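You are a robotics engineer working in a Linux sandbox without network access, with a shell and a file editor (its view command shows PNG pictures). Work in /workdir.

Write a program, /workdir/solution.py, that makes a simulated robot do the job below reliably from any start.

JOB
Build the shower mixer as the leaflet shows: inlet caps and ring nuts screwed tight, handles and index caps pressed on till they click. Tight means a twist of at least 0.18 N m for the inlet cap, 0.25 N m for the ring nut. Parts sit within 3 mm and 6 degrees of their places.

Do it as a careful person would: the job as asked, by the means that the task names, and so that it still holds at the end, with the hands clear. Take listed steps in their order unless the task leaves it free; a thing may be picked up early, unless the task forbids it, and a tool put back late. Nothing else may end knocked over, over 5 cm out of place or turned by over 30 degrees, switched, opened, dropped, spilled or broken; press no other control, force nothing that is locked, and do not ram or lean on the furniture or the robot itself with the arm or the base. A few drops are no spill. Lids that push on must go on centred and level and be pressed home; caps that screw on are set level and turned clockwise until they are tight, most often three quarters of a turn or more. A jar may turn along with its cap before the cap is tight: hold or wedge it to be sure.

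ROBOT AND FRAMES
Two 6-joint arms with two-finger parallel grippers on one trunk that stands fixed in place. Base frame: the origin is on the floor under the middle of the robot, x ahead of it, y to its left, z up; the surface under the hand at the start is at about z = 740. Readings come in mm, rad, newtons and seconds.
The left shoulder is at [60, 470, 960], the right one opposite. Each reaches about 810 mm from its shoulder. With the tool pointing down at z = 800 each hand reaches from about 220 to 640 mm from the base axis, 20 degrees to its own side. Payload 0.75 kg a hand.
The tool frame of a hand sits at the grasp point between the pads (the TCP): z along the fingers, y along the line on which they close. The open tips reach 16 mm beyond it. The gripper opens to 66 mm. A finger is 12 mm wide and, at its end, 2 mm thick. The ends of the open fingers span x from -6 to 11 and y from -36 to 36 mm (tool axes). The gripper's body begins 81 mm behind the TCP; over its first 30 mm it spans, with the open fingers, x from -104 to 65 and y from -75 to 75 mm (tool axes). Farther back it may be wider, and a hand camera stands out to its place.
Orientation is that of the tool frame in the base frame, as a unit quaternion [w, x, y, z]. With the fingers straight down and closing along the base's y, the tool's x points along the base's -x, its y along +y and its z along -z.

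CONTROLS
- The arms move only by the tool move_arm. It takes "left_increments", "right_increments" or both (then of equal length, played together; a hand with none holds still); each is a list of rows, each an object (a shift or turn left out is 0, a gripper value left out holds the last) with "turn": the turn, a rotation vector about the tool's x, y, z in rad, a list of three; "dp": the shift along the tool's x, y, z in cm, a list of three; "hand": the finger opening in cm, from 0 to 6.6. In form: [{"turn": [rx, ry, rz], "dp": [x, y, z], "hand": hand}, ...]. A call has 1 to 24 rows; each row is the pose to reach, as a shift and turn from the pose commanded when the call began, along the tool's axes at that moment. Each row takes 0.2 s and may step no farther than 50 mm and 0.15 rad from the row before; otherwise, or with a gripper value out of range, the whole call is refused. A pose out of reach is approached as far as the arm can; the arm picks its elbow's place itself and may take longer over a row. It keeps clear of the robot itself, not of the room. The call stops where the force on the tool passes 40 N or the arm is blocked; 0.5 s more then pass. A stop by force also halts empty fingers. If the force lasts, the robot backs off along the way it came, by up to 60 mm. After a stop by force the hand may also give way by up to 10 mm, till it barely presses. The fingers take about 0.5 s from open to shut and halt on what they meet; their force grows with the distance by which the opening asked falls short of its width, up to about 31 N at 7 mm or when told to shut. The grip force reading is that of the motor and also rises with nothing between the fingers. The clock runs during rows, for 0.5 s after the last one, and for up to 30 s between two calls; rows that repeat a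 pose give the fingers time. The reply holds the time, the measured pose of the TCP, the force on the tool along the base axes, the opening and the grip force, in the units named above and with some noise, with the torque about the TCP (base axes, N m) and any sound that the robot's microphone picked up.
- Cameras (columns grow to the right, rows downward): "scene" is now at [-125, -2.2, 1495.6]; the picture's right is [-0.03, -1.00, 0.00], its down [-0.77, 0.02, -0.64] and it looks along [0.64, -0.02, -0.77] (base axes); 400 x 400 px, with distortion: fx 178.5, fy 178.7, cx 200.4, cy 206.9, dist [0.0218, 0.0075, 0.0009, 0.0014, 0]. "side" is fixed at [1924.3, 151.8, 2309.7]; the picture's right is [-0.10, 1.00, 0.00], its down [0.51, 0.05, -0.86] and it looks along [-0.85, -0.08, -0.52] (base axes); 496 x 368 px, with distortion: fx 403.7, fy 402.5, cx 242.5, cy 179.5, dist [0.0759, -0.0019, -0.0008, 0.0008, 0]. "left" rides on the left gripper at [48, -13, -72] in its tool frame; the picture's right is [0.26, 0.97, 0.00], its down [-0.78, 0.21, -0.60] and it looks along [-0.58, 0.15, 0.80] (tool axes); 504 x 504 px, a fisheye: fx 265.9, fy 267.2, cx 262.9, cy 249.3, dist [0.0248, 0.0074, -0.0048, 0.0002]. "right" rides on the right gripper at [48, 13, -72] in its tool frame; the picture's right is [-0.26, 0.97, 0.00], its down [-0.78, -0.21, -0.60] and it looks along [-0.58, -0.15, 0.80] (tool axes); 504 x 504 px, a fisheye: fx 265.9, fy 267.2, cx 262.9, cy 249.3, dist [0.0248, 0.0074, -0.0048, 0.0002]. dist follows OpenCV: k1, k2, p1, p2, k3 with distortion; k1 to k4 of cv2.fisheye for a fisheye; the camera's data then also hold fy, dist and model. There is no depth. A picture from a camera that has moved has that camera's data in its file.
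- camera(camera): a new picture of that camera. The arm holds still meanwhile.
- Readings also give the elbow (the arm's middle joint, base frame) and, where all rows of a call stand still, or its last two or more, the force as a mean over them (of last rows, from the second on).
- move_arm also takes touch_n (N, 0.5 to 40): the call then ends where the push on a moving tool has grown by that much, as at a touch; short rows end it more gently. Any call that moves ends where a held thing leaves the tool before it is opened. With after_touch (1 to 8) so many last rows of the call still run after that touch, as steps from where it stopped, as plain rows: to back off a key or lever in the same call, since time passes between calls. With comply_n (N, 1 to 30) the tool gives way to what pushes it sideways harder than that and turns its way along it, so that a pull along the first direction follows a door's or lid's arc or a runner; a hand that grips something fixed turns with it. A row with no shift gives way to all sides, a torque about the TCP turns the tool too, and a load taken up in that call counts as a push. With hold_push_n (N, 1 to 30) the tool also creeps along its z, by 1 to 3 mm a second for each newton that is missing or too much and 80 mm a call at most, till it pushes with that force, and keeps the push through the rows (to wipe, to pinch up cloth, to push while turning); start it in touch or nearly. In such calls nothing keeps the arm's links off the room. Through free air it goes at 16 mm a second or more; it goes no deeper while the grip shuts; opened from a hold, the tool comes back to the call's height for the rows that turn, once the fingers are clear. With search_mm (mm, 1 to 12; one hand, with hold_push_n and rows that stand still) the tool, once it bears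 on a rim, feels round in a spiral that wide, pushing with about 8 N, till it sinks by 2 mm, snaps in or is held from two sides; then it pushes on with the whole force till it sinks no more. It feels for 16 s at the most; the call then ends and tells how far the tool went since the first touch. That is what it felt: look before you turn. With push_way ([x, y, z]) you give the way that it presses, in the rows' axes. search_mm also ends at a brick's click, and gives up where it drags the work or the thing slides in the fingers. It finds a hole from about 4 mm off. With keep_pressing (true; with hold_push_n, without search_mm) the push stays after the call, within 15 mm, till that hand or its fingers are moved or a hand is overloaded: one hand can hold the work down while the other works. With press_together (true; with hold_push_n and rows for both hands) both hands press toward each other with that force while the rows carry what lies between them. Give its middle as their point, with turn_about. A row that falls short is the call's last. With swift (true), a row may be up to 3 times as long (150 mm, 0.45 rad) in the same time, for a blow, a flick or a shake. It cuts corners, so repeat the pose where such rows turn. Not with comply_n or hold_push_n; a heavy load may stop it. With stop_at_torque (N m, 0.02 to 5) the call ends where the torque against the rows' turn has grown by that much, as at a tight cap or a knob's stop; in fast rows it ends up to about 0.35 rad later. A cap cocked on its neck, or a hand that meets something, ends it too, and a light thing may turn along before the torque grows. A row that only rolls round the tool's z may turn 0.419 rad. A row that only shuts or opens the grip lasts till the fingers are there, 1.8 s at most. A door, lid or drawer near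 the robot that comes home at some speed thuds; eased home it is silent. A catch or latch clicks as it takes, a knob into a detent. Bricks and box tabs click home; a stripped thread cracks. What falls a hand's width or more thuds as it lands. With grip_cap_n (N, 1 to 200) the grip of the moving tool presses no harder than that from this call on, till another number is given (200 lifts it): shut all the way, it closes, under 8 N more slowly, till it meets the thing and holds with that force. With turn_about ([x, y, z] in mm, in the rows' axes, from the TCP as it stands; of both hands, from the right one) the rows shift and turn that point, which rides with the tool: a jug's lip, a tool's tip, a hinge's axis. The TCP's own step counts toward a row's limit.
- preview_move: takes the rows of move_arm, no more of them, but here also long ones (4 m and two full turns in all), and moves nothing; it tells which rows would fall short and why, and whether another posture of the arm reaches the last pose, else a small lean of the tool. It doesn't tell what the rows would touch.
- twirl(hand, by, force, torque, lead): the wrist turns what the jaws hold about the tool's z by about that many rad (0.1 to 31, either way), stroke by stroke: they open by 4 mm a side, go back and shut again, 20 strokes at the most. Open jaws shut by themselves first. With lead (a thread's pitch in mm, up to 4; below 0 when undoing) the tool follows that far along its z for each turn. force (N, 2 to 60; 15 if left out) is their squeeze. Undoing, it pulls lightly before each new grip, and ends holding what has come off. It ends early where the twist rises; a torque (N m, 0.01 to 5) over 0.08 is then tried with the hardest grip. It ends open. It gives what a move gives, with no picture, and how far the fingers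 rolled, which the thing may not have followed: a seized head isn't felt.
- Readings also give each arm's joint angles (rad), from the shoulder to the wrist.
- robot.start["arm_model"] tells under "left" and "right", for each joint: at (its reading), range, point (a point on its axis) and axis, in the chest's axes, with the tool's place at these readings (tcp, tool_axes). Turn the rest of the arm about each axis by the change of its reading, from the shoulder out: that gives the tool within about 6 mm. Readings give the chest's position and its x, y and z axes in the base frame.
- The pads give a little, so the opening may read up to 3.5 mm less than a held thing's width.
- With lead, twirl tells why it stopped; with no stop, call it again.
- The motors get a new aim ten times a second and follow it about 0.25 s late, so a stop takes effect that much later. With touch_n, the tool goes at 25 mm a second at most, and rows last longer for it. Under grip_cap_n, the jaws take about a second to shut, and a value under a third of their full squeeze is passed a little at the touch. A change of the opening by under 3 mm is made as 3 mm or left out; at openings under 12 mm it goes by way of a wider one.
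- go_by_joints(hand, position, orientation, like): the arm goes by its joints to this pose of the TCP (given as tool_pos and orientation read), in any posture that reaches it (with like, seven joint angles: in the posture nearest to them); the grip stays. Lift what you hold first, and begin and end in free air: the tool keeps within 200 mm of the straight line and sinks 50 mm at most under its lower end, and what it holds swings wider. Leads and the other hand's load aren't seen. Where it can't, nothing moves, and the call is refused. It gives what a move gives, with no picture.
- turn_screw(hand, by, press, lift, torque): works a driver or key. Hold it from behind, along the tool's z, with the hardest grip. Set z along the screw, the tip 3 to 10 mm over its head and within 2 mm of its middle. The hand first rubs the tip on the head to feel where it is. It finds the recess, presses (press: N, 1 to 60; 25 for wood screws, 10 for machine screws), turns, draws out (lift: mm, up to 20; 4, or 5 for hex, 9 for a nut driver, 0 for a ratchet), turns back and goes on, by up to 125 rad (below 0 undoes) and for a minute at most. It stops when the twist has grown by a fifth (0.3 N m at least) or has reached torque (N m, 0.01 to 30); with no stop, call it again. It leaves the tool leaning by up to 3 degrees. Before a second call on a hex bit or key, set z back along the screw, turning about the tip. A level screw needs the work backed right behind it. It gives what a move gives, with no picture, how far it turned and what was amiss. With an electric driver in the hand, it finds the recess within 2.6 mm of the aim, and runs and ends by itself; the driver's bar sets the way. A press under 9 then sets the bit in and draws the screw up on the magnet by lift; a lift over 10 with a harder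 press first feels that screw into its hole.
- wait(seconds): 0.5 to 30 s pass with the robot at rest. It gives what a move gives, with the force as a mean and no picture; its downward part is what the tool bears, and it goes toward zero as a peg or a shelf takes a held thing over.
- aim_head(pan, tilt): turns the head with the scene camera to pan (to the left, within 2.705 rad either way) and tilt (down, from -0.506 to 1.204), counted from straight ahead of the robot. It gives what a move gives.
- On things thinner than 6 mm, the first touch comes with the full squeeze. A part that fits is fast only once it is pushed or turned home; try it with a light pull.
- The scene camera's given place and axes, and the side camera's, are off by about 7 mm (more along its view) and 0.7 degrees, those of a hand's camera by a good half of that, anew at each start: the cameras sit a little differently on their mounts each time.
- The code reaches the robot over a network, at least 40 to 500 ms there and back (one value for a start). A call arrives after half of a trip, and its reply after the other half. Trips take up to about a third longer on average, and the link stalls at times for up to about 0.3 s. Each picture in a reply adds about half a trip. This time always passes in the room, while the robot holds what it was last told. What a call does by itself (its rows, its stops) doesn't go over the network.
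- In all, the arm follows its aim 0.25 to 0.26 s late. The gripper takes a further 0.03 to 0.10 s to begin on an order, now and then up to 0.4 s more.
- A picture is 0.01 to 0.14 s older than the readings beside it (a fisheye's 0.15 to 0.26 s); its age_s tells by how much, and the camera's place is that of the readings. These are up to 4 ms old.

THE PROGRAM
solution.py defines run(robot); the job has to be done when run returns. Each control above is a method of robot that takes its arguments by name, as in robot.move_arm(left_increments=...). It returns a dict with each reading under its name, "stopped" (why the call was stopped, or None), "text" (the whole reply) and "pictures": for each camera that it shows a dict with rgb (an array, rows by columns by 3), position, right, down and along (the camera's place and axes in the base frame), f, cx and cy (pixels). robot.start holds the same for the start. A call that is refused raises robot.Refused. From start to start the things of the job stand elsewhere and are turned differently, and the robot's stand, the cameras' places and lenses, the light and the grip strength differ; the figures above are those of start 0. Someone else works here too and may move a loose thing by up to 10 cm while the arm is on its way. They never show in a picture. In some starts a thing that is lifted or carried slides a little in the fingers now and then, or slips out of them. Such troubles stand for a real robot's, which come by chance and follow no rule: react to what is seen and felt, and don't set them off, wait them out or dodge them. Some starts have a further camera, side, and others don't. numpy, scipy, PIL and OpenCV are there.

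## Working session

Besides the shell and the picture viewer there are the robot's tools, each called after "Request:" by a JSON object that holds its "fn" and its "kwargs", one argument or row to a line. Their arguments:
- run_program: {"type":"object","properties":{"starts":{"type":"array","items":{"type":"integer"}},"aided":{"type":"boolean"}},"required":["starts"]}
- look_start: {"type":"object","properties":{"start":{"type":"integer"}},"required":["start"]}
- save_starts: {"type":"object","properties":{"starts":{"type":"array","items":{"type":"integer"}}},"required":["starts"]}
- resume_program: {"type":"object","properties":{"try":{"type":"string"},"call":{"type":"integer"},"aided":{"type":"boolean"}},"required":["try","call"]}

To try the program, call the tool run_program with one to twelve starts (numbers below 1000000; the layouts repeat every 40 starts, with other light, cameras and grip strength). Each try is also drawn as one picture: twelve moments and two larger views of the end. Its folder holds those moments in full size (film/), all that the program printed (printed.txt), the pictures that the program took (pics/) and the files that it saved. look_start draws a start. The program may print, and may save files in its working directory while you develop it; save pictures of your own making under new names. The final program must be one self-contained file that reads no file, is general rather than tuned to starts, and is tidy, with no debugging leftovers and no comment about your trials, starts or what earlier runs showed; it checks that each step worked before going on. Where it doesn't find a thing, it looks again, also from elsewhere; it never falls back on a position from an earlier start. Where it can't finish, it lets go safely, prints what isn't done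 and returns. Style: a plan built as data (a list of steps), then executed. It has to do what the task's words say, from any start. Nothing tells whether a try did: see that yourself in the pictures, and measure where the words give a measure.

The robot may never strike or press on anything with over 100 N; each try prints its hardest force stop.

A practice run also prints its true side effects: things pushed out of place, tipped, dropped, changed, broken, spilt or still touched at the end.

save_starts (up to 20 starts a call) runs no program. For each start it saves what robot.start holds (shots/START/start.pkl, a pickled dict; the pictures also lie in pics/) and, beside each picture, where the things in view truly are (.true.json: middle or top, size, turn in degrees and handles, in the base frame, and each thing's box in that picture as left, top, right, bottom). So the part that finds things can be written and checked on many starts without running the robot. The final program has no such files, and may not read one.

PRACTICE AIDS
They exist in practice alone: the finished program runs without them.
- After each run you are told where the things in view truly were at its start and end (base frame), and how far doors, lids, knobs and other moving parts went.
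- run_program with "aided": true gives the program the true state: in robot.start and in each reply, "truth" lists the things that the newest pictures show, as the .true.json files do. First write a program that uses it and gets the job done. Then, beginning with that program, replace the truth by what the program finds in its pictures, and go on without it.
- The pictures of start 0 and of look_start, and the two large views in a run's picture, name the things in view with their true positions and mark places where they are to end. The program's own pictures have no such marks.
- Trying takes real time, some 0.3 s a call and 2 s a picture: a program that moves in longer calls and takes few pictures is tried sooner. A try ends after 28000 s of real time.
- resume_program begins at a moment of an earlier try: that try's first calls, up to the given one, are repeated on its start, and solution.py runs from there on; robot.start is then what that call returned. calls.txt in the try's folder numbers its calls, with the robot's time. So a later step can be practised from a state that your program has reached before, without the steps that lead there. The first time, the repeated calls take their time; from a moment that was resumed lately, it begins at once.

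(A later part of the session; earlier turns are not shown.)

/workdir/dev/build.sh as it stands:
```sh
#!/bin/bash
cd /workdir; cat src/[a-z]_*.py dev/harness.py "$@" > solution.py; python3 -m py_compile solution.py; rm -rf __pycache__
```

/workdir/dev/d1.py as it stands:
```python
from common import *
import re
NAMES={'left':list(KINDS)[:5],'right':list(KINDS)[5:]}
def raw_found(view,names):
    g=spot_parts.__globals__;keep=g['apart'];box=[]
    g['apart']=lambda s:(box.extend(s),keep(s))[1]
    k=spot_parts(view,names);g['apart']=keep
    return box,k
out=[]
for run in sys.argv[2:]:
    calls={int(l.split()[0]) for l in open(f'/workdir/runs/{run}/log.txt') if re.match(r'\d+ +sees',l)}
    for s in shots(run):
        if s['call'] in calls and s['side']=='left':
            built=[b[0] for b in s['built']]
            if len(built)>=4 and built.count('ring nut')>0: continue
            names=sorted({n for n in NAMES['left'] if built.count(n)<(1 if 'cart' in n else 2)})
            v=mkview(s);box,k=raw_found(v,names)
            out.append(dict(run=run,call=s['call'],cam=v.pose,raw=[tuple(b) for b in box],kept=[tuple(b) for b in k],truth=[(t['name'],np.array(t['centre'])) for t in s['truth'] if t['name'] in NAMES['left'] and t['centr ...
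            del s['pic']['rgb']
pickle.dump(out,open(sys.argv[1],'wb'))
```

```bash
cd /workdir/dev && A="023_start66 023_start69 023_start72 023_start75 023_start76 023_start77 021_start0 021_start16" && B="021_start21 021_start24 021_start25 021_start28 021_start31 021_start4 021_start8 020_start14 020_start19" && (python3 d1.py dA.pkl $A & python3 d1.py dB.pkl $B; wait) && python3 d2.py | cut -c1-420 > /tmp/new.txt; cp ../src/c_view.py /tmp/c_new.py; cp src_023/c_view.py ../src/c_view.py; (python3 d1.py dA.pkl $A & python3 d1.py dB.pkl $B; wait); python3 d2.py | cut -c1-420 > /tmp/old.txt; cp /tmp/c_new.py ../src/c_view.py; echo OLD; grep -v "^(" /tmp/old.txt | grep -v "CONF (.mesh"; grep -c "^(" /tmp/old.txt; echo NEW; grep -v "^(" /tmp/new.txt | grep -v "CONF (.mesh"; grep -c "^(" /tmp/new.txt
```

```text
OLD
0
NEW
0Traceback (most recent call last):
  File "/workdir/dev/d2.py", line 10, in <module>
    for d in D: d['truth']=[(n,c[:2]+off[d['run']]) for n,c in d['truth']]
                                     ~~~^^^^^^^^^^
KeyError: '023_start66'
Traceback (most recent call last):
  File "/workdir/dev/d2.py", line 10, in <module>
    for d in D: d['truth']=[(n,c[:2]+off[d['run']]) for n,c in d['truth']]
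                                     ~~~^^^^^^^^^^
KeyError: '023_start66'
```

```bash
cd /workdir/dev && sed -i 's/sc>0.7/sc>0.2/; s/sc>0.6 /sc>0.06 /' d2.py && python3 d2.py | cut -c1-420 > /tmp/old.txt; A="023_start66 023_start69 023_start72 023_start75 023_start76 023_start77 021_start0 021_start16" && B="021_start21 021_start24 021_start25 021_start28 021_start31 021_start4 021_start8 020_start14 020_start19" && (python3 d1.py dA.pkl $A & python3 d1.py dB.pkl $B; wait) && python3 d2.py | cut -c1-420 > /tmp/new.txt; echo OLD; grep -v "^(" /tmp/old.txt | grep -v "CONF (.mesh"; grep -c "^(" /tmp/old.txt; echo NEW; grep -v "^(" /tmp/new.txt | grep -v "CONF (.mesh"; grep -c "^(" /tmp/new.txt
```

```text
OLD
OK blue cartridge 120 [0.02 0.17 0.25 0.31 0.36 0.43 0.46]
OK inlet cap 155 [0.   0.09 0.23 0.26 0.29 0.35 0.38]
OK mesh strainer 84 [0.08 0.13 0.18 0.22 0.26 0.28 0.31]
OK red cartridge 107 [0.02 0.18 0.29 0.33 0.36 0.39 0.4 ]
OK ring nut 304 [0.02 0.14 0.34 0.41 0.44 0.47 0.5 ]
CONF ('blue cartridge', 'red cartridge') 96 [0.   0.02 0.07 0.1  0.15 0.18 0.19]
CONF ('blue cartridge', 'mesh strainer') 3 [0.01 0.01 0.01 0.01 0.01 0.01 0.01]
CONF ('blue cartridge', 'inlet cap') 2 [0.01 0.01 0.01 0.01 0.01 0.01 0.01]
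CONF ('inlet cap', 'ring nut') 149 [0.   0.01 0.05 0.07 0.1  0.27 0.33]
CONF ('inlet cap', 'red cartridge') 54 [0.   0.01 0.03 0.05 0.09 0.22 0.27]
CONF ('red cartridge', 'inlet cap') 37 [0.   0.01 0.02 0.04 0.08 0.16 0.19]
CONF ('ring nut', 'inlet cap') 38 [0.   0.02 0.04 0.08 0.13 0.18 0.2 ]
CONF ('red cartridge', 'blue cartridge') 7 [0.   0.01 0.02 0.02 0.07 0.13 0.14]
CONF ('ring nut', 'red cartridge') 5 [0.01 0.01 0.02 0.02 0.09 0.11 0.12]
FALSE kept ring nut 115 [(0.17, '3_77', 359, 660, 617), (0.15, '3_77', 238, 579, 343), (0.15, '3_77', 173, 661, 614), (0.14, '3_77', 177, 644, 408), (0.13, '3_77', 355, 648, 310), (0.13, '3_77', 238, 569, 409), (0.13, '3_77', 209, 648, 308), (0.13, '3_72', 119, 640, 416), (0.12, '3_77', 357, 650, 224), (0.12, '3_77', 357, 649, 309)]
FALSE kept inlet cap 30 [(0.29, '3_75', 58, 622, 266), (0.26, '3_77', 355, 502, 327), (0.13, '3_75', 266, 624, 348), (0.11, '1_8', 228, 513, 301), (0.08, '3_77', 209, 496, 247), (0.08, '1_24', 280, 613, 357), (0.07, '3_77', 355, 632, 358), (0.06, '3_77', 177, 565, 348), (0.06, '1_21', 124, 652, 382), (0.05, '3_69', 237, 684, 275)]
FALSE kept mesh strainer 19 [(0.13, '3_75', 54, 514, 267), (0.07, '1_28', 53, 466, 325), (0.05, '1_24', 117, 393, 407), (0.03, '1_25', 61, 390, 421), (0.03, '1_16', 65, 438, 412), (0.02, '1_28', 53, 503, 279), (0.01, '1_25', 57, 465, 328), (0.01, '0_19', 63, 399, 372), (0.0, '3_77', 177, 401, 358), (0.0, '1_25', 59, 613, 316)]
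FALSE kept blue cartridge 3 [(0.12, '1_4', 59, 569, 324), (0.07, '3_77', 357, 591, 381)]
4
NEW
OK blue cartridge 120 [0.06 0.17 0.25 0.31 0.36 0.43 0.46]
OK inlet cap 164 [0.06 0.18 0.24 0.27 0.3  0.37 0.39]
OK mesh strainer 84 [0.08 0.13 0.18 0.22 0.26 0.28 0.31]
OK red cartridge 107 [0.02 0.18 0.29 0.33 0.36 0.39 0.4 ]
OK ring nut 302 [0.02 0.16 0.35 0.41 0.44 0.47 0.5 ]
CONF ('blue cartridge', 'red cartridge') 96 [0.   0.02 0.07 0.1  0.15 0.18 0.19]
CONF ('blue cartridge', 'mesh strainer') 3 [0.01 0.01 0.01 0.02 0.02 0.02 0.02]
CONF ('blue cartridge', 'inlet cap') 2 [0.01 0.01 0.01 0.01 0.01 0.01 0.01]
CONF ('inlet cap', 'ring nut') 153 [0.   0.01 0.05 0.08 0.11 0.27 0.33]
CONF ('inlet cap', 'red cartridge') 53 [0.   0.01 0.03 0.05 0.09 0.22 0.27]
CONF ('red cartridge', 'inlet cap') 50 [0.   0.01 0.02 0.04 0.08 0.17 0.2 ]
CONF ('ring nut', 'inlet cap') 38 [0.02 0.03 0.06 0.09 0.13 0.18 0.2 ]
CONF ('red cartridge', 'blue cartridge') 9 [0.   0.01 0.02 0.02 0.05 0.13 0.15]
CONF ('ring nut', 'red cartridge') 4 [0.01 0.01 0.02 0.05 0.1  0.11 0.12]
FALSE kept ring nut 156 [(0.18, '3_77', 359, 660, 617), (0.16, '3_77', 238, 579, 343), (0.15, '3_77', 173, 661, 614), (0.14, '3_77', 357, 443, 218), (0.14, '3_77', 177, 644, 408), (0.13, '3_77', 357, 651, 223), (0.13, '3_77', 357, 649, 309), (0.13, '3_77', 355, 649, 219), (0.13, '3_77', 355, 648, 310), (0.13, '3_77', 238, 612, 405)]
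FALSE kept inlet cap 33 [(0.29, '3_75', 58, 622, 266), (0.26, '3_77', 355, 502, 327), (0.13, '3_75', 266, 624, 348), (0.11, '1_8', 228, 513, 301), (0.09, '1_8', 60, 621, 191), (0.08, '3_77', 209, 496, 247), (0.08, '3_69', 92, 680, 286), (0.08, '1_24', 280, 613, 357), (0.07, '3_77', 355, 632, 358), (0.06, '3_77', 177, 565, 348)]
FALSE kept mesh strainer 19 [(0.13, '3_75', 54, 514, 267), (0.07, '1_28', 53, 466, 325), (0.05, '1_24', 117, 393, 407), (0.03, '1_25', 61, 390, 421), (0.03, '1_16', 65, 438, 412), (0.02, '1_28', 53, 503, 279), (0.01, '1_25', 57, 465, 328), (0.01, '0_19', 63, 399, 372), (0.0, '3_77', 177, 401, 358), (0.0, '1_25', 59, 613, 316)]
FALSE kept blue cartridge 3 [(0.12, '1_4', 59, 569, 324), (0.07, '3_77', 357, 591, 381)]
5
```

```bash
cd /workdir/runs && grep -l "left the tool\|slipped out" */log.txt */printed.txt 2>/dev/null; for f in $(grep -l "left the tool" 0[12]*/log.txt); do echo == $f; grep -n -B6 -A8 "CALL.*left the tool" $f | cut -c1-250; done | head -120; cat 022_start77/printed.txt | head
```

```text
008_start16/log.txt
008_start8/log.txt
010_start8/log.txt
015_start16/log.txt
016_start30/log.txt
020_start13/log.txt
021_start24/log.txt
006_start0/printed.txt
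008_start16/printed.txt
008_start8/printed.txt
020_start13/printed.txt
021_start24/printed.txt
022_start77/printed.txt
== 010_start8/log.txt
== 015_start16/log.txt
== 016_start30/log.txt
== 020_start13/log.txt
133-252    part fit 0.76 [438.  231.2 743.3]
134-254    part fit 0.69 [-0.4  0.3  0.9] lean 0.12 swing -0.0
135-255       settle 1 [-0.4 -0.4  2.7] [ 1.5  1.7 -3.6]
136-257       settle 1 [ 0.7 -0.8 -0.1] [-2.2 -2.4  0.4]
137-258    gap 26.8
138-259 MOVED inlet cap [445.0, 230.0, 754.0] [744.0, 765.0] tilt 0 from [450. 298. 754.]
139:259    CALL move_arm {} | stopped in row 6 (left hand): the held thing left the tool; the commanded pose is now the measured one
140-259 TROUBLE the left arm was stopped: stopped in row 6 (left hand): the held thing left the tool; the commanded pose is now the measured one TRUE off [  0.5 -93.6] z [33. 54.] tilt 0 yaw -153.0 body [316.  11.] 144
141-263       sees red cartridge 0.78 [527. 358.] ring nut 0.90 [602. 261.] ring nut 0.86 [608. 352.] inlet cap 0.86 [436. 224.]
142-265       sees red cartridge 0.84 [530. 360.] inlet cap 0.87 [438. 225.] inlet cap 0.82 [600. 258.] inlet cap 0.63 [592. 417.]
143-265    part fit 0.74 [437.2 225.1 743.3]
144-267    part fit 0.64 [-0.5  0.7  0.9] lean 0.12 swing 0.8
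145-267       settle 0 [0.1 0.7 2.2] [-1.6 -2.4  5.3]
146-269       settle 1 [ 0.5 -0.5  0.1] [ 4.2 -0.2  1.3]
147-270    gap 26.8
== 021_start24/log.txt
1-18 right cal 0.7 [572.7  -3.1 740. ] [-0.   0.5 -0.9 -1.2 -0.9 -0.7]
2-18 body at [572.7  -3.1 740. ] [([565.0, 1.0, 769.0], -48.0)]
3-22       settle 1 [ 0.2 -0.4  1.2] [-1.3  0.8 -0.8]
4-25 MOVED mixer body [429.0, -3.0, 769.0] [740.0, 798.0] tilt 0 from [565.   1. 769.]
5-26 MOVED mixer body [391.0, 2.0, 769.0] [740.0, 798.0] tilt 0 from [565.   1. 769.]
6:26    CALL move_arm {} | stopped in row 7 (right hand): the held thing left the tool; the commanded pose is now the measured one
7-26 TROUBLE the right arm was stopped: stopped in row 7 (right hand): the held thing left the tool; the commanded pose is now the measured one 
8-43 left cal 0.63 [379.6  -3.2 740. ] [-0.  -0.5  0.6  1.8  1.8  2.2]
9-43 body at [379.6  -3.2 740. ] [([391.0, 2.0, 769.0], -69.0)]
10-50       settle 4 [-0.8  0.3 -0.3] [-1.6  2.5  4.9]
11-53 MOVED mixer body [318.0, 28.0, 769.0] [740.0, 798.0] tilt 0 from [565.   1. 769.]
12-58 body at [307.3  23.7 739.9] [([318.0, 28.0, 769.0], -43.0)]
13-68 left cal 0.61 [307.6  23.2 739.9] [-0.  -0.4  0.5  1.8  1.7  1.8]
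14-81 right cal 0.63 [325.9  24.6 740.2] [ 0.   0.4 -0.5 -1.2 -1.  -0.5]
mixer body: the mixer body does not come within reach
mixer body: the mixer body does not come within reach
mixer body: the mixer body does not come within reach
cover plate: the right arm was stopped: stopped in row 9 (right hand): the held thing left the tool; the commanded pose is now the measured one
The mixer is built.
```

```bash
cd /workdir && dev/build.sh && cd dev && timeout 550 python3 mock.py 0 | tail -3
```

```text
0 672 139 1360 The mixer is built.
mesh strainer [0.12 0.12]; inlet cap [0.12 0.13]; red cartridge [0.12 0.12]; blue cartridge [0.12 0.12]; ring nut [0.15 0.18]; chrome sleeve [0.28 0.29]; cover platew [0.04 0.04]; cover plate [0. 0.]; red handle [0.28 0.28]; blue handle [0.28 0.28]; red index cap [0.28 0.28]; blue index cap [0.28 0.28]; 
```

Request:
{"fn": "run_program", "kwargs": {
  "starts": [41,42,43,44,45,46,47,48,49,50,51,52],
  "aided": true
}}

```text
start 41: the program ran to its end; ended at 1871 s after 1035 calls; force stops 0; side effects: none; picture: runs/024_start41/film.png
truly, at the start (base frame, mm): mixer body middle [455.0, 31.0, 769.0], turned 68.0 degrees; red cartridge middle [534.0, 349.0, 774.0], turned -138.0 degrees; chrome sleeve middle [551.0, -176.0, 762.0], turned -89.0 degrees; blue cartridge middle [543.0, 304.0, 774.0], turned 70.0 degrees; chrome sleeve middle [554.0, -340.0, 762.0], turned -89.0 degrees; cover plate middle [635.0, -257.0, 749.0], turned -89.0 degrees; inlet cap middle [462.0, 311.0, 754.0], turned -89.0 degrees; ring nut middle [621.0, 385.0, 752.0], turned -89.0 degrees; red handle middle [475.0, -219.0, 759.0], turned -89.0 degrees; red index cap middle [446.0, -162.0, 749.0], turned -89.0 degrees;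 inlet cap middle [464.0, 249.0, 754.0], turned -89.0 degrees; ring nut middle [623.0, 295.0, 752.0], turned -89.0 degrees; blue handle middle [476.0, -299.0, 759.0], turned -89.0 degrees; blue index cap middle [449.0, -358.0, 749.0], turned -89.0 degrees; trim tray middle [547.0, -258.0, 746.0], turned -89.0 degrees
truly, at the end (base frame, mm): mixer body middle [303.0, 11.0, 769.0], turned 91.0 degrees; red cartridge middle [304.0, -31.0, 800.0], turned 172.0 degrees; chrome sleeve middle [303.0, 54.0, 794.0], turned -55.0 degrees; blue cartridge middle [302.0, 53.0, 800.0], turned 29.0 degrees; chrome sleeve middle [304.0, -30.0, 794.0], turned -38.0 degrees; cover plate middle [304.0, 13.0, 797.0], turned -89.0 degrees; inlet cap middle [256.0, 11.0, 783.0], turned -164.0 degrees; ring nut middle [302.0, 53.0, 795.0], turned 170.0 degrees; red handle middle [304.0, -31.0, 829.0], turned -59.0 degrees; red index cap middle [304.0, -31.0, 845.0], turned -66.0 degrees; inlet cap middle [350.0, 12.0, 783.0], turned -149.0 degrees; ring nut middle [303.0, -31.0, 795.0], turned -170.0 degrees; blue handle middle [302.0, 53.0, 829.0], turned -44.0 degrees; blue index cap middle [302.0, 53.0, 845.0], turned -40.0 degrees; cartridge tray middle [547.0, 338.0, 746.0], turned -89.0 degrees; trim tray middle [547.0, -258.0, 746.0], turned -89.0 degrees
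mesh strainer: the mesh strainer is no longer where it was
The mixer is built.

start 42: the program ran to its end; ended at 1555 s after 938 calls; force stops 0; side effects: none; picture: runs/024_start42/film.png
truly, at the start (base frame, mm): mixer body middle [538.0, -12.0, 769.0], turned -123.0 degrees; mesh strainer middle [465.0, 365.0, 755.0], turned -90.0 degrees; red cartridge middle [529.0, 321.0, 774.0], turned 142.0 degrees; chrome sleeve middle [530.0, -221.0, 762.0], turned -92.0 degrees; mesh strainer middle [465.0, 310.0, 755.0], turned -90.0 degrees; blue cartridge middle [571.0, 224.0, 774.0], turned 37.0 degrees; chrome sleeve middle [525.0, -385.0, 762.0], turned -92.0 degrees; cover plate middle [610.0, -306.0, 749.0], turned -92.0 degrees; inlet cap middle [465.0, 255.0, 754.0], turned -90.0 degrees; ring nut middle [625.0, 325.0, 752.0], turned -90.0 degrees; red handle middle [452.0, -261.0, 759.0], turned -92.0 degrees; red index cap middle [425.0, -202.0, 749.0], turned -92.0 degrees; inlet cap middle [465.0, 193.0, 754.0], turned -90.0 degrees; ring nut middle [625.0, 235.0, 752.0], turned -90.0 degrees; blue handle middle [449.0, -341.0, 759.0], turned -92.0 degrees; blue index cap middle [420.0, -398.0, 749.0], turned -92.0 degrees
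truly, at the end (base frame, mm): mixer body middle [309.0, 26.0, 769.0], turned -110.0 degrees; red cartridge middle [323.0, 65.0, 800.0], turned 104.0 degrees; chrome sleeve middle [324.0, 65.0, 794.0], turned -56.0 degrees; blue cartridge middle [294.0, -14.0, 800.0], turned -2.0 degrees; chrome sleeve middle [294.0, -14.0, 794.0], turned -38.0 degrees; cover plate middle [309.0, 26.0, 797.0], turned -110.0 degrees; inlet cap middle [265.0, 42.0, 783.0], turned -156.0 degrees; ring nut middle [323.0, 65.0, 795.0], turned -150.0 degrees; red handle middle [323.0, 65.0, 829.0], turned -56.0 degrees; red index cap middle [323.0, 65.0, 845.0], turned -64.0 degrees; inlet cap middle [353.0, 9.0, 783.0], turned -155.0 degrees; ring nut middle [294.0, -14.0, 795.0], turned -166.0 degrees; blue handle middle [294.0, -14.0, 829.0], turned -47.0 degrees; blue index cap middle [294.0, -14.0, 846.0], turned -43.0 degrees; trim tray middle [523.0, -303.0, 746.0], turned -92.0 degrees; cartridge tray middle [550.0, 280.0, 746.0], turned -90.0 degrees
The mixer is built.

start 43: the program ran to its end; ended at 1744 s after 968 calls; force stops 0; side effects: none; picture: runs/024_start43/film.png
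truly, at the start (base frame, mm): mixer body middle [565.0, -39.0, 769.0], turned 154.0 degrees; mesh strainer middle [465.0, 365.0, 755.0], turned -90.0 degrees; red cartridge middle [539.0, 284.0, 774.0], turned 75.0 degrees; chrome sleeve middle [536.0, -229.0, 762.0], turned -93.0 degrees; mesh strainer middle [465.0, 310.0, 755.0], turned -90.0 degrees; blue cartridge middle [511.0, 240.0, 774.0], turned 160.0 degrees; chrome sleeve middle [526.0, -393.0, 762.0], turned -93.0 degrees; cover plate middle [614.0, -316.0, 749.0], turned -93.0 degrees; inlet cap middle [465.0, 255.0, 754.0], turned -90.0 degrees; ring nut middle [625.0, 325.0, 752.0], turned -90.0 degrees; red handle middle [457.0, -267.0, 759.0], turned -93.0 degrees; red index cap middle [432.0, -207.0, 749.0], turned -93.0 degrees; inlet cap middle [465.0, 193.0, 754.0], turned -90.0 degrees; ring nut middle [625.0, 235.0, 752.0], turned -90.0 degrees; blue handle middle [452.0, -347.0, 759.0], turned -93.0 degrees; blue index cap middle [420.0, -403.0, 749.0], turned -93.0 degrees
truly, at the end (base frame, mm): mixer body middle [301.0, 10.0, 769.0], turned 166.0 degrees; red cartridge middle [341.0, 0.0, 800.0], turned 39.0 degrees; chrome sleeve middle [341.0, -1.0, 794.0], turned -61.0 degrees; blue cartridge middle [260.0, 20.0, 800.0], turned 120.0 degrees; chrome sleeve middle [260.0, 20.0, 794.0], turned -37.0 degrees; cover plate middle [300.0, 10.0, 797.0], turned 166.0 degrees; inlet cap middle [289.0, -35.0, 783.0], turned -160.0 degrees; ring nut middle [260.0, 21.0, 795.0], turned -175.0 degrees; red handle middle [341.0, 0.0, 829.0], turned -62.0 degrees; red index cap middle [341.0, 0.0, 845.0], turned -69.0 degrees; inlet cap middle [312.0, 56.0, 783.0], turned -150.0 degrees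; ring nut middle [341.0, 0.0, 795.0], turned -158.0 degrees; blue handle middle [260.0, 20.0, 829.0], turned -38.0 degrees; blue index cap middle [260.0, 21.0, 846.0], turned -36.0 degrees; trim tray middle [526.0, -311.0, 746.0], turned -93.0 degrees; cartridge tray middle [550.0, 280.0, 746.0], turned -90.0 degrees
The mixer is built.

start 44: the program ran to its end; ended at 1456 s after 949 calls; force stops 0; side effects: none; picture: runs/024_start44/film.png
truly, at the start (base frame, mm): mixer body middle [494.0, 4.0, 769.0], turned -2.0 degrees; mesh strainer middle [466.0, 414.0, 755.0], turned -90.0 degrees; red cartridge middle [567.0, 327.0, 774.0], turned -44.0 degrees; chrome sleeve middle [542.0, -207.0, 762.0], turned -87.0 degrees; blue cartridge middle [534.0, 373.0, 774.0], turned -35.0 degrees; chrome sleeve middle [551.0, -371.0, 762.0], turned -87.0 degrees; cover plate middle [630.0, -284.0, 749.0], turned -87.0 degrees; inlet cap middle [466.0, 304.0, 754.0], turned -90.0 degrees; ring nut middle [626.0, 374.0, 752.0], turned -90.0 degrees; red handle middle [468.0, -253.0, 759.0], turned -87.0 degrees; red index cap middle [436.0, -197.0, 749.0], turned -87.0 degrees; inlet cap middle [465.0, 242.0, 754.0], turned -90.0 degrees; ring nut middle [626.0, 284.0, 752.0], turned -90.0 degrees; blue handle middle [472.0, -333.0, 759.0], turned -87.0 degrees; blue index cap middle [448.0, -393.0, 749.0], turned -87.0 degrees; trim tray middle [542.0, -289.0, 746.0], turned -87.0 degrees
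truly, at the end (base frame, mm): mixer body middle [296.0, 19.0, 769.0], turned -1.0 degrees; red cartridge middle [254.0, 20.0, 800.0], turned -95.0 degrees; chrome sleeve middle [254.0, 21.0, 794.0], turned -47.0 degrees; blue cartridge middle [338.0, 19.0, 800.0], turned -83.0 degrees; chrome sleeve middle [338.0, 19.0, 794.0], turned -37.0 degrees; cover plate middle [297.0, 21.0, 797.0], turned 179.0 degrees; inlet cap middle [295.0, -28.0, 783.0], turned -171.0 degrees; ring nut middle [338.0, 19.0, 795.0], turned -158.0 degrees; red handle middle [254.0, 20.0, 829.0], turned -46.0 degrees; red index cap middle [254.0, 20.0, 845.0], turned -54.0 degrees; inlet cap middle [297.0, 66.0, 783.0], turned -150.0 degrees; ring nut middle [254.0, 20.0, 795.0], turned -172.0 degrees; blue handle middle [338.0, 19.0, 829.0], turned -45.0 degrees; blue index cap middle [338.0, 19.0, 845.0], turned -39.0 degrees; cartridge tray middle [551.0, 329.0, 746.0], turned -90.0 degrees; trim tray middle [542.0, -290.0, 746.0], turned -87.0 degrees
The mixer is built.

start 45: the program ran to its end; ended at 1435 s after 957 calls; force stops 0; side effects: none; picture: runs/024_start45/film.png
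truly, at the start (base frame, mm): mixer body middle [562.0, 49.0, 769.0], turned -102.0 degrees; mesh strainer middle [457.0, 412.0, 755.0], turned -91.0 degrees; red cartridge middle [521.0, 370.0, 774.0], turned -64.0 degrees; chrome sleeve middle [536.0, -173.0, 762.0], turned -94.0 degrees; mesh strainer middle [457.0, 357.0, 755.0], turned -91.0 degrees; blue cartridge middle [526.0, 324.0, 774.0], turned -85.0 degrees; chrome sleeve middle [524.0, -337.0, 762.0], turned -94.0 degrees; cover plate middle [613.0, -261.0, 749.0], turned -94.0 degrees; inlet cap middle [456.0, 302.0, 754.0], turned -91.0 degrees; ring nut middle [617.0, 370.0, 752.0], turned -91.0 degrees; red handle middle [456.0, -210.0, 759.0], turned -94.0 degrees; red index cap middle [433.0, -150.0, 749.0], turned -94.0 degrees; inlet cap middle [455.0, 240.0, 754.0], turned -91.0 degrees; ring nut middle [616.0, 280.0, 752.0], turned -91.0 degrees; blue handle middle [450.0, -289.0, 759.0], turned -94.0 degrees; blue index cap middle [418.0, -345.0, 749.0], turned -94.0 degrees
truly, at the end (base frame, mm): mixer body middle [313.0, 16.0, 769.0], turned -79.0 degrees; mesh strainer middle [359.0, 25.0, 779.0], turned -136.0 degrees; red cartridge middle [305.0, 58.0, 800.0], turned -114.0 degrees; chrome sleeve middle [305.0, 57.0, 794.0], turned -62.0 degrees; blue cartridge middle [321.0, -25.0, 800.0], turned -131.0 degrees; chrome sleeve middle [321.0, -26.0, 794.0], turned -49.0 degrees; cover plate middle [312.0, 15.0, 797.0], turned -79.0 degrees; inlet cap middle [359.0, 25.0, 783.0], turned -153.0 degrees; ring nut middle [321.0, -25.0, 795.0], turned -178.0 degrees; red handle middle [305.0, 58.0, 829.0], turned -63.0 degrees; red index cap middle [305.0, 58.0, 845.0], turned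 -71.0 degrees; inlet cap middle [267.0, 8.0, 783.0], turned -163.0 degrees; ring nut middle [305.0, 58.0, 795.0], turned -171.0 degrees; blue handle middle [321.0, -25.0, 829.0], turned -59.0 degrees; blue index cap middle [321.0, -25.0, 845.0], turned -53.0 degrees; cartridge tray middle [541.0, 326.0, 746.0], turned -91.0 degrees
The mixer is built.

start 46: the program ran to its end; ended at 1441 s after 963 calls; force stops 0; side effects: none; picture: runs/024_start46/film.png
truly, at the start (base frame, mm): mixer body middle [558.0, 3.0, 769.0], turned -82.0 degrees; mesh strainer middle [465.0, 415.0, 755.0], turned -90.0 degrees; red cartridge middle [524.0, 336.0, 774.0], turned 39.0 degrees; chrome sleeve middle [541.0, -189.0, 762.0], turned -94.0 degrees; blue cartridge middle [507.0, 275.0, 774.0], turned -174.0 degrees; chrome sleeve middle [529.0, -352.0, 762.0], turned -94.0 degrees; cover plate middle [618.0, -276.0, 749.0], turned -94.0 degrees; inlet cap middle [465.0, 305.0, 754.0], turned -90.0 degrees; ring nut middle [625.0, 375.0, 752.0], turned -90.0 degrees; red handle middle [461.0, -225.0, 759.0], turned -94.0 degrees; red index cap middle [437.0, -165.0, 749.0], turned -94.0 degrees; inlet cap middle [465.0, 243.0, 754.0], turned -90.0 degrees; ring nut middle [625.0, 285.0, 752.0], turned -90.0 degrees; blue handle middle [455.0, -305.0, 759.0], turned -94.0 degrees; blue index cap middle [423.0, -360.0, 749.0], turned -94.0 degrees; cartridge tray middle [550.0, 330.0, 746.0], turned -90.0 degrees
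truly, at the end (base frame, mm): mixer body middle [320.0, 27.0, 769.0], turned -42.0 degrees; red cartridge middle [289.0, 55.0, 800.0], turned -6.0 degrees; chrome sleeve middle [289.0, 54.0, 794.0], turned -58.0 degrees; blue cartridge middle [351.0, -2.0, 800.0], turned 152.0 degrees; chrome sleeve middle [351.0, -2.0, 794.0], turned -50.0 degrees; cover plate middle [319.0, 25.0, 797.0], turned -42.0 degrees; inlet cap middle [351.0, 61.0, 783.0], turned -156.0 degrees; ring nut middle [351.0, -2.0, 795.0], turned -173.0 degrees; red handle middle [289.0, 55.0, 829.0], turned -59.0 degrees; red index cap middle [289.0, 55.0, 845.0], turned -67.0 degrees; inlet cap middle [288.0, -8.0, 783.0], turned -159.0 degrees; ring nut middle [289.0, 55.0, 795.0], turned -169.0 degrees; blue handle middle [351.0, -2.0, 829.0], turned -59.0 degrees; blue index cap middle [351.0, -2.0, 845.0], turned -53.0 degrees; trim tray middle [530.0, -270.0, 746.0], turned -94.0 degrees; cartridge tray middle [550.0, 330.0, 746.0], turned -90.0 degrees
cover plate: the cover plate is no longer where it was
The mixer is built.

start 47: the program ran to its end; ended at 1396 s after 923 calls; force stops 0; side effects: none; picture: runs/024_start47/film.png
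truly, at the start (base frame, mm): mixer body middle [568.0, 65.0, 769.0], turned 18.0 degrees; red cartridge middle [567.0, 384.0, 774.0], turned -19.0 degrees; chrome sleeve middle [551.0, -167.0, 762.0], turned -92.0 degrees; blue cartridge middle [547.0, 284.0, 774.0], turned 178.0 degrees; chrome sleeve middle [546.0, -331.0, 762.0], turned -92.0 degrees; cover plate middle [631.0, -251.0, 749.0], turned -92.0 degrees; inlet cap middle [459.0, 315.0, 754.0], turned -90.0 degrees; ring nut middle [619.0, 385.0, 752.0], turned -90.0 degrees; red handle middle [472.0, -206.0, 759.0], turned -92.0 degrees; red index cap middle [446.0, -147.0, 749.0], turned -92.0 degrees; inlet cap middle [458.0, 253.0, 754.0], turned -90.0 degrees; ring nut middle [618.0, 295.0, 752.0], turned -90.0 degrees; blue handle middle [470.0, -286.0, 759.0], turned -92.0 degrees; blue index cap middle [440.0, -343.0, 749.0], turned -92.0 degrees; trim tray middle [543.0, -248.0, 746.0], turned -92.0 degrees
truly, at the end (base frame, mm): mixer body middle [303.0, 10.0, 769.0], turned 15.0 degrees; red cartridge middle [262.0, -1.0, 800.0], turned -76.0 degrees; chrome sleeve middle [342.0, 21.0, 794.0], turned -63.0 degrees; blue cartridge middle [343.0, 21.0, 800.0], turned 141.0 degrees; chrome sleeve middle [262.0, -2.0, 794.0], turned -41.0 degrees; cover plate middle [302.0, 10.0, 797.0], turned -164.0 degrees; inlet cap middle [315.0, -35.0, 783.0], turned -177.0 degrees; ring nut middle [343.0, 21.0, 795.0], turned 179.0 degrees; red handle middle [262.0, -1.0, 829.0], turned -58.0 degrees; red index cap middle [262.0, -1.0, 845.0], turned -65.0 degrees; inlet cap middle [290.0, 55.0, 783.0], turned -155.0 degrees; ring nut middle [262.0, -1.0, 795.0], turned -162.0 degrees; blue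 handle middle [343.0, 21.0, 829.0], turned -45.0 degrees; blue index cap middle [343.0, 21.0, 845.0], turned -50.0 degrees; cartridge tray middle [544.0, 340.0, 746.0], turned -90.0 degrees; trim tray middle [543.0, -248.0, 746.0], turned -92.0 degrees
The mixer is built.

start 48: the program ran to its end; ended at 1444 s after 948 calls; force stops 0; side effects: none; picture: runs/024_start48/film.png
truly, at the start (base frame, mm): mixer body middle [553.0, -66.0, 769.0], turned 138.0 degrees; mesh strainer middle [458.0, 329.0, 755.0], turned -89.0 degrees; red cartridge middle [496.0, 285.0, 774.0], turned -133.0 degrees; chrome sleeve middle [547.0, -273.0, 762.0], turned -93.0 degrees; mesh strainer middle [459.0, 274.0, 755.0], turned -89.0 degrees; blue cartridge middle [556.0, 248.0, 774.0], turned -2.0 degrees; chrome sleeve middle [537.0, -437.0, 762.0], turned -93.0 degrees; cover plate middle [625.0, -360.0, 749.0], turned -93.0 degrees; inlet cap middle [460.0, 219.0, 754.0], turned -89.0 degrees; ring nut middle [619.0, 292.0, 752.0], turned -89.0 degrees; red handle middle [468.0, -311.0, 759.0], turned -93.0 degrees; red index cap middle [443.0, -251.0, 749.0], turned -93.0 degrees; inlet cap middle [461.0, 157.0, 754.0], turned -89.0 degrees; ring nut middle [621.0, 202.0, 752.0], turned -89.0 degrees; blue handle middle [463.0, -391.0, 759.0], turned -93.0 degrees; blue index cap middle [432.0, -447.0, 749.0], turned -93.0 degrees
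truly, at the end (base frame, mm): mixer body middle [301.0, 10.0, 769.0], turned 140.0 degrees; red cartridge middle [333.0, -17.0, 800.0], turned -171.0 degrees; chrome sleeve middle [334.0, -17.0, 794.0], turned -55.0 degrees; blue cartridge middle [269.0, 36.0, 800.0], turned -43.0 degrees; chrome sleeve middle [269.0, 37.0, 794.0], turned -29.0 degrees; cover plate middle [302.0, 10.0, 797.0], turned -40.0 degrees; inlet cap middle [331.0, 46.0, 783.0], turned -155.0 degrees; ring nut middle [269.0, 37.0, 795.0], turned -175.0 degrees; red handle middle [333.0, -17.0, 829.0], turned -55.0 degrees; red index cap middle [333.0, -17.0, 845.0], turned -64.0 degrees; inlet cap middle [271.0, -26.0, 783.0], turned -162.0 degrees; ring nut middle [333.0, -17.0, 795.0], turned -160.0 degrees; blue handle middle [269.0, 36.0, 829.0], turned -37.0 degrees; blue index cap middle [269.0, 36.0, 845.0], turned -30.0 degrees; trim tray middle [537.0, -355.0, 746.0], turned -93.0 degrees; cartridge tray middle [545.0, 245.0, 746.0], turned -89.0 degrees
mesh strainer: the mesh strainer is no longer where it was
The mixer is built.

start 49: the program ran to its end; ended at 1819 s after 1058 calls; force stops 0; side effects: none; picture: runs/024_start49/film.png
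truly, at the start (base frame, mm): mixer body middle [545.0, 89.0, 769.0], turned -101.0 degrees; mesh strainer middle [507.0, 461.0, 755.0], turned -97.0 degrees; red cartridge middle [603.0, 373.0, 774.0], turned -54.0 degrees; chrome sleeve middle [597.0, -146.0, 762.0], turned -88.0 degrees; mesh strainer middle [500.0, 406.0, 755.0], turned -97.0 degrees; blue cartridge middle [554.0, 362.0, 774.0], turned 6.0 degrees; chrome sleeve middle [602.0, -310.0, 762.0], turned -88.0 degrees; cover plate middle [682.0, -225.0, 749.0], turned -88.0 degrees; inlet cap middle [494.0, 351.0, 754.0], turned -97.0 degrees; ring nut middle [661.0, 402.0, 752.0], turned -97.0 degrees; red handle middle [521.0, -190.0, 759.0], turned -88.0 degrees; red index cap middle [491.0, -133.0, 749.0], turned -88.0 degrees; inlet cap middle [487.0, 290.0, 754.0], turned -97.0 degrees; ring nut middle [651.0, 313.0, 752.0], turned -97.0 degrees; blue handle middle [524.0, -270.0, 759.0], turned -88.0 degrees; blue index cap middle [497.0, -329.0, 749.0], turned -88.0 degrees
truly, at the end (base frame, mm): mixer body middle [312.0, 13.0, 769.0], turned -87.0 degrees; red cartridge middle [309.0, 55.0, 800.0], turned -160.0 degrees; chrome sleeve middle [315.0, -29.0, 794.0], turned -57.0 degrees; blue cartridge middle [315.0, -29.0, 800.0], turned -53.0 degrees; chrome sleeve middle [310.0, 55.0, 794.0], turned -37.0 degrees; cover plate middle [313.0, 12.0, 797.0], turned -86.0 degrees; inlet cap middle [359.0, 15.0, 783.0], turned -175.0 degrees; ring nut middle [315.0, -29.0, 795.0], turned 169.0 degrees; red handle middle [309.0, 55.0, 829.0], turned -54.0 degrees; red index cap middle [309.0, 55.0, 845.0], turned -61.0 degrees; inlet cap middle [265.0, 10.0, 783.0], turned 167.0 degrees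; ring nut middle [310.0, 55.0, 795.0], turned -176.0 degrees; blue handle middle [315.0, -29.0, 829.0], turned -51.0 degrees; blue index cap middle [315.0, -29.0, 845.0], turned -46.0 degrees; cartridge tray middle [581.0, 366.0, 746.0], turned -97.0 degrees; trim tray middle [594.0, -228.0, 746.0], turned -88.0 degrees
red cartridge: the red cartridge does not go on
The mixer is built.

start 50: the program ran to its end; ended at 1752 s after 956 calls; force stops 0; side effects: none; picture: runs/024_start50/film.png
truly, at the start (base frame, mm): mixer body middle [565.0, 70.0, 769.0], turned 11.0 degrees; mesh strainer middle [464.0, 421.0, 755.0], turned -94.0 degrees; red cartridge middle [512.0, 359.0, 774.0], turned 79.0 degrees; chrome sleeve middle [536.0, -190.0, 762.0], turned -90.0 degrees; mesh strainer middle [460.0, 366.0, 755.0], turned -94.0 degrees; blue cartridge middle [554.0, 282.0, 774.0], turned -109.0 degrees; chrome sleeve middle [537.0, -354.0, 762.0], turned -90.0 degrees; cover plate middle [620.0, -271.0, 749.0], turned -90.0 degrees; inlet cap middle [456.0, 311.0, 754.0], turned -94.0 degrees; ring nut middle [620.0, 370.0, 752.0], turned -94.0 degrees; red handle middle [459.0, -232.0, 759.0], turned -90.0 degrees; red index cap middle [431.0, -175.0, 749.0], turned -90.0 degrees; inlet cap middle [452.0, 250.0, 754.0], turned -94.0 degrees; ring nut middle [614.0, 280.0, 752.0], turned -94.0 degrees; blue handle middle [460.0, -312.0, 759.0], turned -90.0 degrees; blue index cap middle [432.0, -371.0, 749.0], turned -90.0 degrees
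truly, at the end (base frame, mm): mixer body middle [293.0, 20.0, 769.0], turned 12.0 degrees; red cartridge middle [252.0, 11.0, 800.0], turned 23.0 degrees; chrome sleeve middle [251.0, 12.0, 794.0], turned -51.0 degrees; blue cartridge middle [334.0, 28.0, 800.0], turned -147.0 degrees; chrome sleeve middle [334.0, 28.0, 794.0], turned -41.0 degrees; cover plate middle [426.0, -229.0, 765.0], turned -90.0 degrees; inlet cap middle [283.0, 66.0, 783.0], turned 150.0 degrees; ring nut middle [334.0, 29.0, 795.0], turned -174.0 degrees; red handle middle [462.0, -232.0, 759.0], turned -90.0 degrees; red index cap middle [470.0, -183.0, 749.0], turned -113.0 degrees; inlet cap middle [302.0, -26.0, 783.0], turned -161.0 degrees; ring nut middle [252.0, 11.0, 795.0], turned 145.0 degrees; blue handle middle [460.0, -312.0, 759.0], turned -90.0 degrees; blue index cap middle [432.0, -371.0, 749.0], turned -90.0 degrees; cartridge tray middle [543.0, 330.0, 746.0], turned -94.0 degrees; trim tray middle [531.0, -272.0, 746.0], turned -90.0 degrees
inlet cap: the inlet cap sits too high
inlet cap: the left arm was stopped: stopped in row 5 (left hand): the held thing left the tool; the commanded pose is now the measured one
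cover plate: the right arm was stopped: stopped in row 9 (right hand): the held thing left the tool; the commanded pose is now the measured one
cover plate: no cover plate is to be seen
cover plate: no cover plate is to be seen
cover plate: no cover plate is to be seen
cover plate: no cover plate is to be seen
cover plate: no cover plate is to be seen
Not done: cover plate, red handle, blue handle, red index cap, blue index cap

start 51: the program ran to its end; ended at 1786 s after 1011 calls; force stops 0; side effects: none; picture: runs/024_start51/film.png
truly, at the start (base frame, mm): mixer body middle [549.0, 86.0, 769.0], turned 50.0 degrees; mesh strainer middle [515.0, 465.0, 755.0], turned -90.0 degrees; red cartridge middle [575.0, 398.0, 774.0], turned -38.0 degrees; chrome sleeve middle [577.0, -124.0, 762.0], turned -82.0 degrees; blue cartridge middle [563.0, 321.0, 774.0], turned -112.0 degrees; chrome sleeve middle [600.0, -287.0, 762.0], turned -82.0 degrees; cover plate middle [671.0, -194.0, 749.0], turned -82.0 degrees; inlet cap middle [515.0, 355.0, 754.0], turned -90.0 degrees; ring nut middle [675.0, 425.0, 752.0], turned -90.0 degrees; red handle middle [507.0, -177.0, 759.0], turned -82.0 degrees; red index cap middle [471.0, -123.0, 749.0], turned -82.0 degrees; inlet cap middle [515.0, 293.0, 754.0], turned -90.0 degrees; ring nut middle [675.0, 335.0, 752.0], turned -90.0 degrees; blue handle middle [518.0, -256.0, 759.0], turned -82.0 degrees; blue index cap middle [499.0, -317.0, 749.0], turned -82.0 degrees; trim tray middle [584.0, -206.0, 746.0], turned -82.0 degrees
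truly, at the end (base frame, mm): mixer body middle [300.0, 10.0, 769.0], turned 39.0 degrees; red cartridge middle [268.0, -16.0, 800.0], turned -148.0 degrees; chrome sleeve middle [332.0, 37.0, 794.0], turned -55.0 degrees; blue cartridge middle [333.0, 37.0, 800.0], turned -156.0 degrees; chrome sleeve middle [267.0, -16.0, 794.0], turned -35.0 degrees; cover plate middle [300.0, 11.0, 797.0], turned -141.0 degrees; inlet cap middle [271.0, 47.0, 783.0], turned 154.0 degrees; ring nut middle [333.0, 37.0, 795.0], turned 114.0 degrees; red handle middle [268.0, -16.0, 829.0], turned -107.0 degrees; red index cap middle [268.0, -16.0, 845.0], turned -57.0 degrees; inlet cap middle [330.0, -26.0, 783.0], turned -153.0 degrees; ring nut middle [268.0, -16.0, 795.0], turned -151.0 degrees; blue handle middle [333.0, 37.0, 829.0], turned -45.0 degrees; blue index cap middle [333.0, 37.0, 845.0], turned -40.0 degrees; cartridge tray middle [600.0, 380.0, 746.0], turned -90.0 degrees; trim tray middle [583.0, -210.0, 746.0], turned -81.0 degrees
inlet cap: the left arm was stopped: stopped in row 5 (left hand): the held thing left the tool; the commanded pose is now the measured one
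red cartridge: the left arm was stopped: stopped in row 5 (left hand): the held thing left the tool; the commanded pose is now the measured one
red handle: the right arm was stopped: stopped in row 6 (right hand): the held thing left the tool; the commanded pose is now the measured one
The mixer is built.

start 52: the program ran to its end; ended at 1438 s after 940 calls; force stops 0; side effects: none; picture: runs/024_start52/film.png
truly, at the start (base frame, mm): mixer body middle [487.0, -1.0, 769.0], turned 111.0 degrees; mesh strainer middle [464.0, 373.0, 755.0], turned -94.0 degrees; red cartridge middle [502.0, 232.0, 774.0], turned 180.0 degrees; chrome sleeve middle [547.0, -221.0, 762.0], turned -90.0 degrees; mesh strainer middle [461.0, 318.0, 755.0], turned -94.0 degrees; blue cartridge middle [559.0, 241.0, 774.0], turned -3.0 degrees; chrome sleeve middle [547.0, -385.0, 762.0], turned -90.0 degrees; cover plate middle [630.0, -303.0, 749.0], turned -90.0 degrees; inlet cap middle [457.0, 263.0, 754.0], turned -94.0 degrees; ring nut middle [621.0, 322.0, 752.0], turned -94.0 degrees; red handle middle [470.0, -263.0, 759.0], turned -90.0 degrees; red index cap middle [442.0, -205.0, 749.0], turned -90.0 degrees; inlet cap middle [452.0, 201.0, 754.0], turned -94.0 degrees; ring nut middle [615.0, 232.0, 752.0], turned -94.0 degrees; blue handle middle [470.0, -343.0, 759.0], turned -90.0 degrees; blue index cap middle [442.0, -401.0, 749.0], turned -90.0 degrees
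truly, at the end (base frame, mm): mixer body middle [302.0, 28.0, 769.0], turned 134.0 degrees; red cartridge middle [331.0, -2.0, 800.0], turned 152.0 degrees; chrome sleeve middle [273.0, 58.0, 794.0], turned -57.0 degrees; mesh strainer middle [336.0, 61.0, 779.0], turned -129.0 degrees; blue cartridge middle [273.0, 58.0, 800.0], turned -54.0 degrees; chrome sleeve middle [331.0, -2.0, 794.0], turned -37.0 degrees; cover plate middle [302.0, 27.0, 797.0], turned -46.0 degrees; inlet cap middle [268.0, -4.0, 783.0], turned -161.0 degrees; ring nut middle [331.0, -2.0, 795.0], turned -173.0 degrees; red handle middle [331.0, -2.0, 829.0], turned -57.0 degrees; red index cap middle [331.0, -2.0, 845.0], turned -65.0 degrees; inlet cap middle [336.0, 61.0, 783.0], turned -151.0 degrees; ring nut middle [273.0, 59.0, 795.0], turned -170.0 degrees; blue handle middle [273.0, 58.0, 829.0], turned -39.0 degrees; blue index cap middle [273.0, 58.0, 845.0], turned -32.0 degrees; trim tray middle [542.0, -303.0, 746.0], turned -90.0 degrees
The mixer is built.
```

```bash
cd /workdir/runs && for s in 50 51; do echo "== $s"; grep -n -B7 -A5 "CALL.*left the tool" 024_start$s/log.txt | grep -v "settle\|drift" | cut -c1-220; done | head -90
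```

```text
== 50
158-307 DONE 4 inlet cap t=533 TRUE off [0.9 0.2] z [33. 54.] tilt 0 yaw -158.0 body [293.  16.] 15
159-309       sees blue cartridge 0.30 [561. 283.] ring nut 0.26 [624. 280.] inlet cap 0.23 [462. 313.] ring nut 0.22 [629. 375.] inlet cap 0.06 [527. 363.]
160-309    part fit 0.79 [462.2 312.4 742.5]
161-311    part fit 0.64 [-0.8  0.4  1.3] lean 0.12 swing 0.0
164-316    gap 26.7
165:317    CALL move_arm {} | stopped in row 5 (left hand): the held thing left the tool; the commanded pose is now the measured one
166-317 TROUBLE the left arm was stopped: stopped in row 5 (left hand): the held thing left the tool; the commanded pose is now the measured one TRUE off [  0.9 -93.8] z [33. 54.] tilt 0 yaw -158.0 body [293.  16.] 15
167-323       sees ring nut 0.38 [621. 282.] inlet cap 0.37 [461. 313.] ring nut 0.34 [629. 374.] red cartridge 0.28 [517. 360.] blue cartridge 0.12 [560. 283.] ring nut 0.07 [730. 115.]
168-325       sees blue cartridge 0.32 [561. 283.] inlet cap 0.24 [462. 312.] ring nut 0.20 [623. 281.] ring nut 0.11 [630. 375.]
169-325    part fit 0.81 [462.  312.5 742.6]
170-327    part fit 0.59 [-0.8  0.8  1.4] lean 0.12 swing 0.8
--
500-851    part fit 0.8 [0.2 0.1 0.1] lean 0.1 swing -0.34
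503-856    gap 36.5
504-858       held fit 0.68 195 [-0.   0.6 -0.2  0.1  0.3  0. ] 36.5
505-859 MOVED cover plate [426.0, -229.0, 765.0] [744.0, 786.0] tilt 35 from [ 620. -271.  749.]
506-859 MOVED red index cap [470.0, -183.0, 749.0] [744.0, 755.0] tilt 0 from [ 431. -175.  749.]
507:859    CALL move_arm {} | heard: thud / stopped in row 9 (right hand): the held thing left the tool; the commanded pose is now the measured one
508-859 TROUBLE the right arm was stopped: stopped in row 9 (right hand): the held thing left the tool; the commanded pose is now the measured one TRUE off [  78.3 -271.2] z [ 4. 46.] tilt 35 yaw -90.0 body [293.  20.] 1
509-862       sees red index cap 0.43 [ 466. -178.] blue index cap 0.25 [ 430. -369.] red handle 0.24 [ 460. -229.] blue handle 0.18 [ 458. -310.]
510-864       sees
511-866       sees
512-868       sees red index cap 0.11 [ 468. -179.] cover plate 0.05 [776. -81.]
== 51
133-248 DONE 4 inlet cap t=440 TRUE off [-0.2  0.1] z [33. 54.] tilt 0 yaw -153.0 body [301.   9.] 40
134-250       sees ring nut 0.42 [681. 344.] blue cartridge 0.35 [568. 329.] ring nut 0.34 [680. 435.] red cartridge 0.32 [580. 407.] inlet cap 0.26 [519. 363.] ring nut 0.06 [543. 475.]
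135-250    part fit 0.79 [519.4 362.8 742. ]
136-252    part fit 0.65 [-0.5  0.   1. ] lean 0.12 swing 0.0
139-255    gap 26.7
140:256    CALL move_arm {} | stopped in row 5 (left hand): the held thing left the tool; the commanded pose is now the measured one
141-256 TROUBLE the left arm was stopped: stopped in row 5 (left hand): the held thing left the tool; the commanded pose is now the measured one TRUE off [ -0.2 -93.9] z [33. 54.] tilt 0 yaw -153.0 body [301.   9.] 40
142-262       sees red cartridge 0.36 [579. 406.] ring nut 0.31 [681. 434.] ring nut 0.27 [679. 342.] inlet cap 0.24 [517. 363.] ring nut 0.12 [657. 395.] ring nut 0.10 [602. 437.] ring nut 0.10 [619. 399.] ring nut 0.09
143-264       sees ring nut 0.42 [681. 344.] blue cartridge 0.36 [568. 329.] ring nut 0.34 [680. 435.] red cartridge 0.31 [580. 407.] inlet cap 0.27 [518. 364.] ring nut 0.09 [540. 127.] ring nut 0.07 [529. 543.]
144-264    part fit 0.81 [517.8 363.3 741.8]
145-266    part fit 0.7 [-1.1  0.8  1.3] lean 0.12 swing 0.8
--
221-381 DONE 5 inlet cap t=684 TRUE off [ 0.2 -0.1] z [33. 54.] tilt 0 yaw 154.0 body [300.  10.] 40
222-383       sees ring nut 0.47 [679. 344.] ring nut 0.40 [679. 435.] red cartridge 0.32 [578. 407.] blue cartridge 0.30 [567. 329.]
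223-383    part fit 0.71 [578.4 407.1 742. ]
224-385    part fit 0.73 [-0.2  0.   0.3] lean 0.12 swing 0.0
227-388    gap 12.9
228:389    CALL move_arm {} | stopped in row 5 (left hand): the held thing left the tool; the commanded pose is now the measured one
229-389 TROUBLE the left arm was stopped: stopped in row 5 (left hand): the held thing left the tool; the commanded pose is now the measured one TRUE off [499.6 123.8] z [ 4. 65.] tilt 0 yaw -44.0 body [300.  10.] 40
230-393       sees ring nut 0.37 [680. 345.] red cartridge 0.30 [575. 408.] blue cartridge 0.22 [567. 330.] ring nut 0.10 [488. 483.] ring nut 0.09 [587. 455.] ring nut 0.07 [575. -11.]
231-395       sees ring nut 0.48 [678. 343.] ring nut 0.40 [678. 435.] blue cartridge 0.32 [567. 329.] red cartridge 0.31 [574. 408.]
232-395    part fit 0.73 [574.6 407.8 741.7]
233-397    part fit 0.71 [-0.6  0.1  1.1] lean 0.12 swing 0.8
--
511-834       sees red handle 0.47 [ 511. -181.] blue handle 0.46 [ 522. -261.] red index cap 0.42 [ 475. -125.] blue index cap 0.41 [ 502. -323.]
512-834    part fit 0.77 [ 511.  -180.4  743.8]
513-836    part fit 0.8 [-0.4 -0.1  0.9] lean 0.28 swing 0.0
516-841    gap 38.7
517-842 MOVED red handle [512.0, -185.0, 759.0] [744.0, 775.0] tilt 0 from [ 507. -177.  759.]
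518:842    CALL move_arm {} | stopped in row 6 (right hand): the held thing left the tool; the commanded pose is now the measured one
519-842 TROUBLE the right arm was stopped: stopped in row 6 (right hand): the held thing left the tool; the commanded pose is now the measured one TRUE off [  84. -285.] z [ 4. 35.] tilt 0 yaw -95.0 body [300.  10.] 39
520-846       sees red handle 0.47 [ 516. -188.] blue index cap 0.42 [ 501. -322.] red index cap 0.41 [ 475. -124.]
521-848       sees red handle 0.47 [ 516. -189.] blue handle 0.46 [ 521. -261.] red index cap 0.43 [ 475. -125.] blue index cap 0.42 [ 501. -323.]
522-848    part fit 0.77 [ 515.8 -188.8  743.7]
523-850    part fit 0.81 [-0.7  0.5  0.4] lean 0.28 swing 0.8
```

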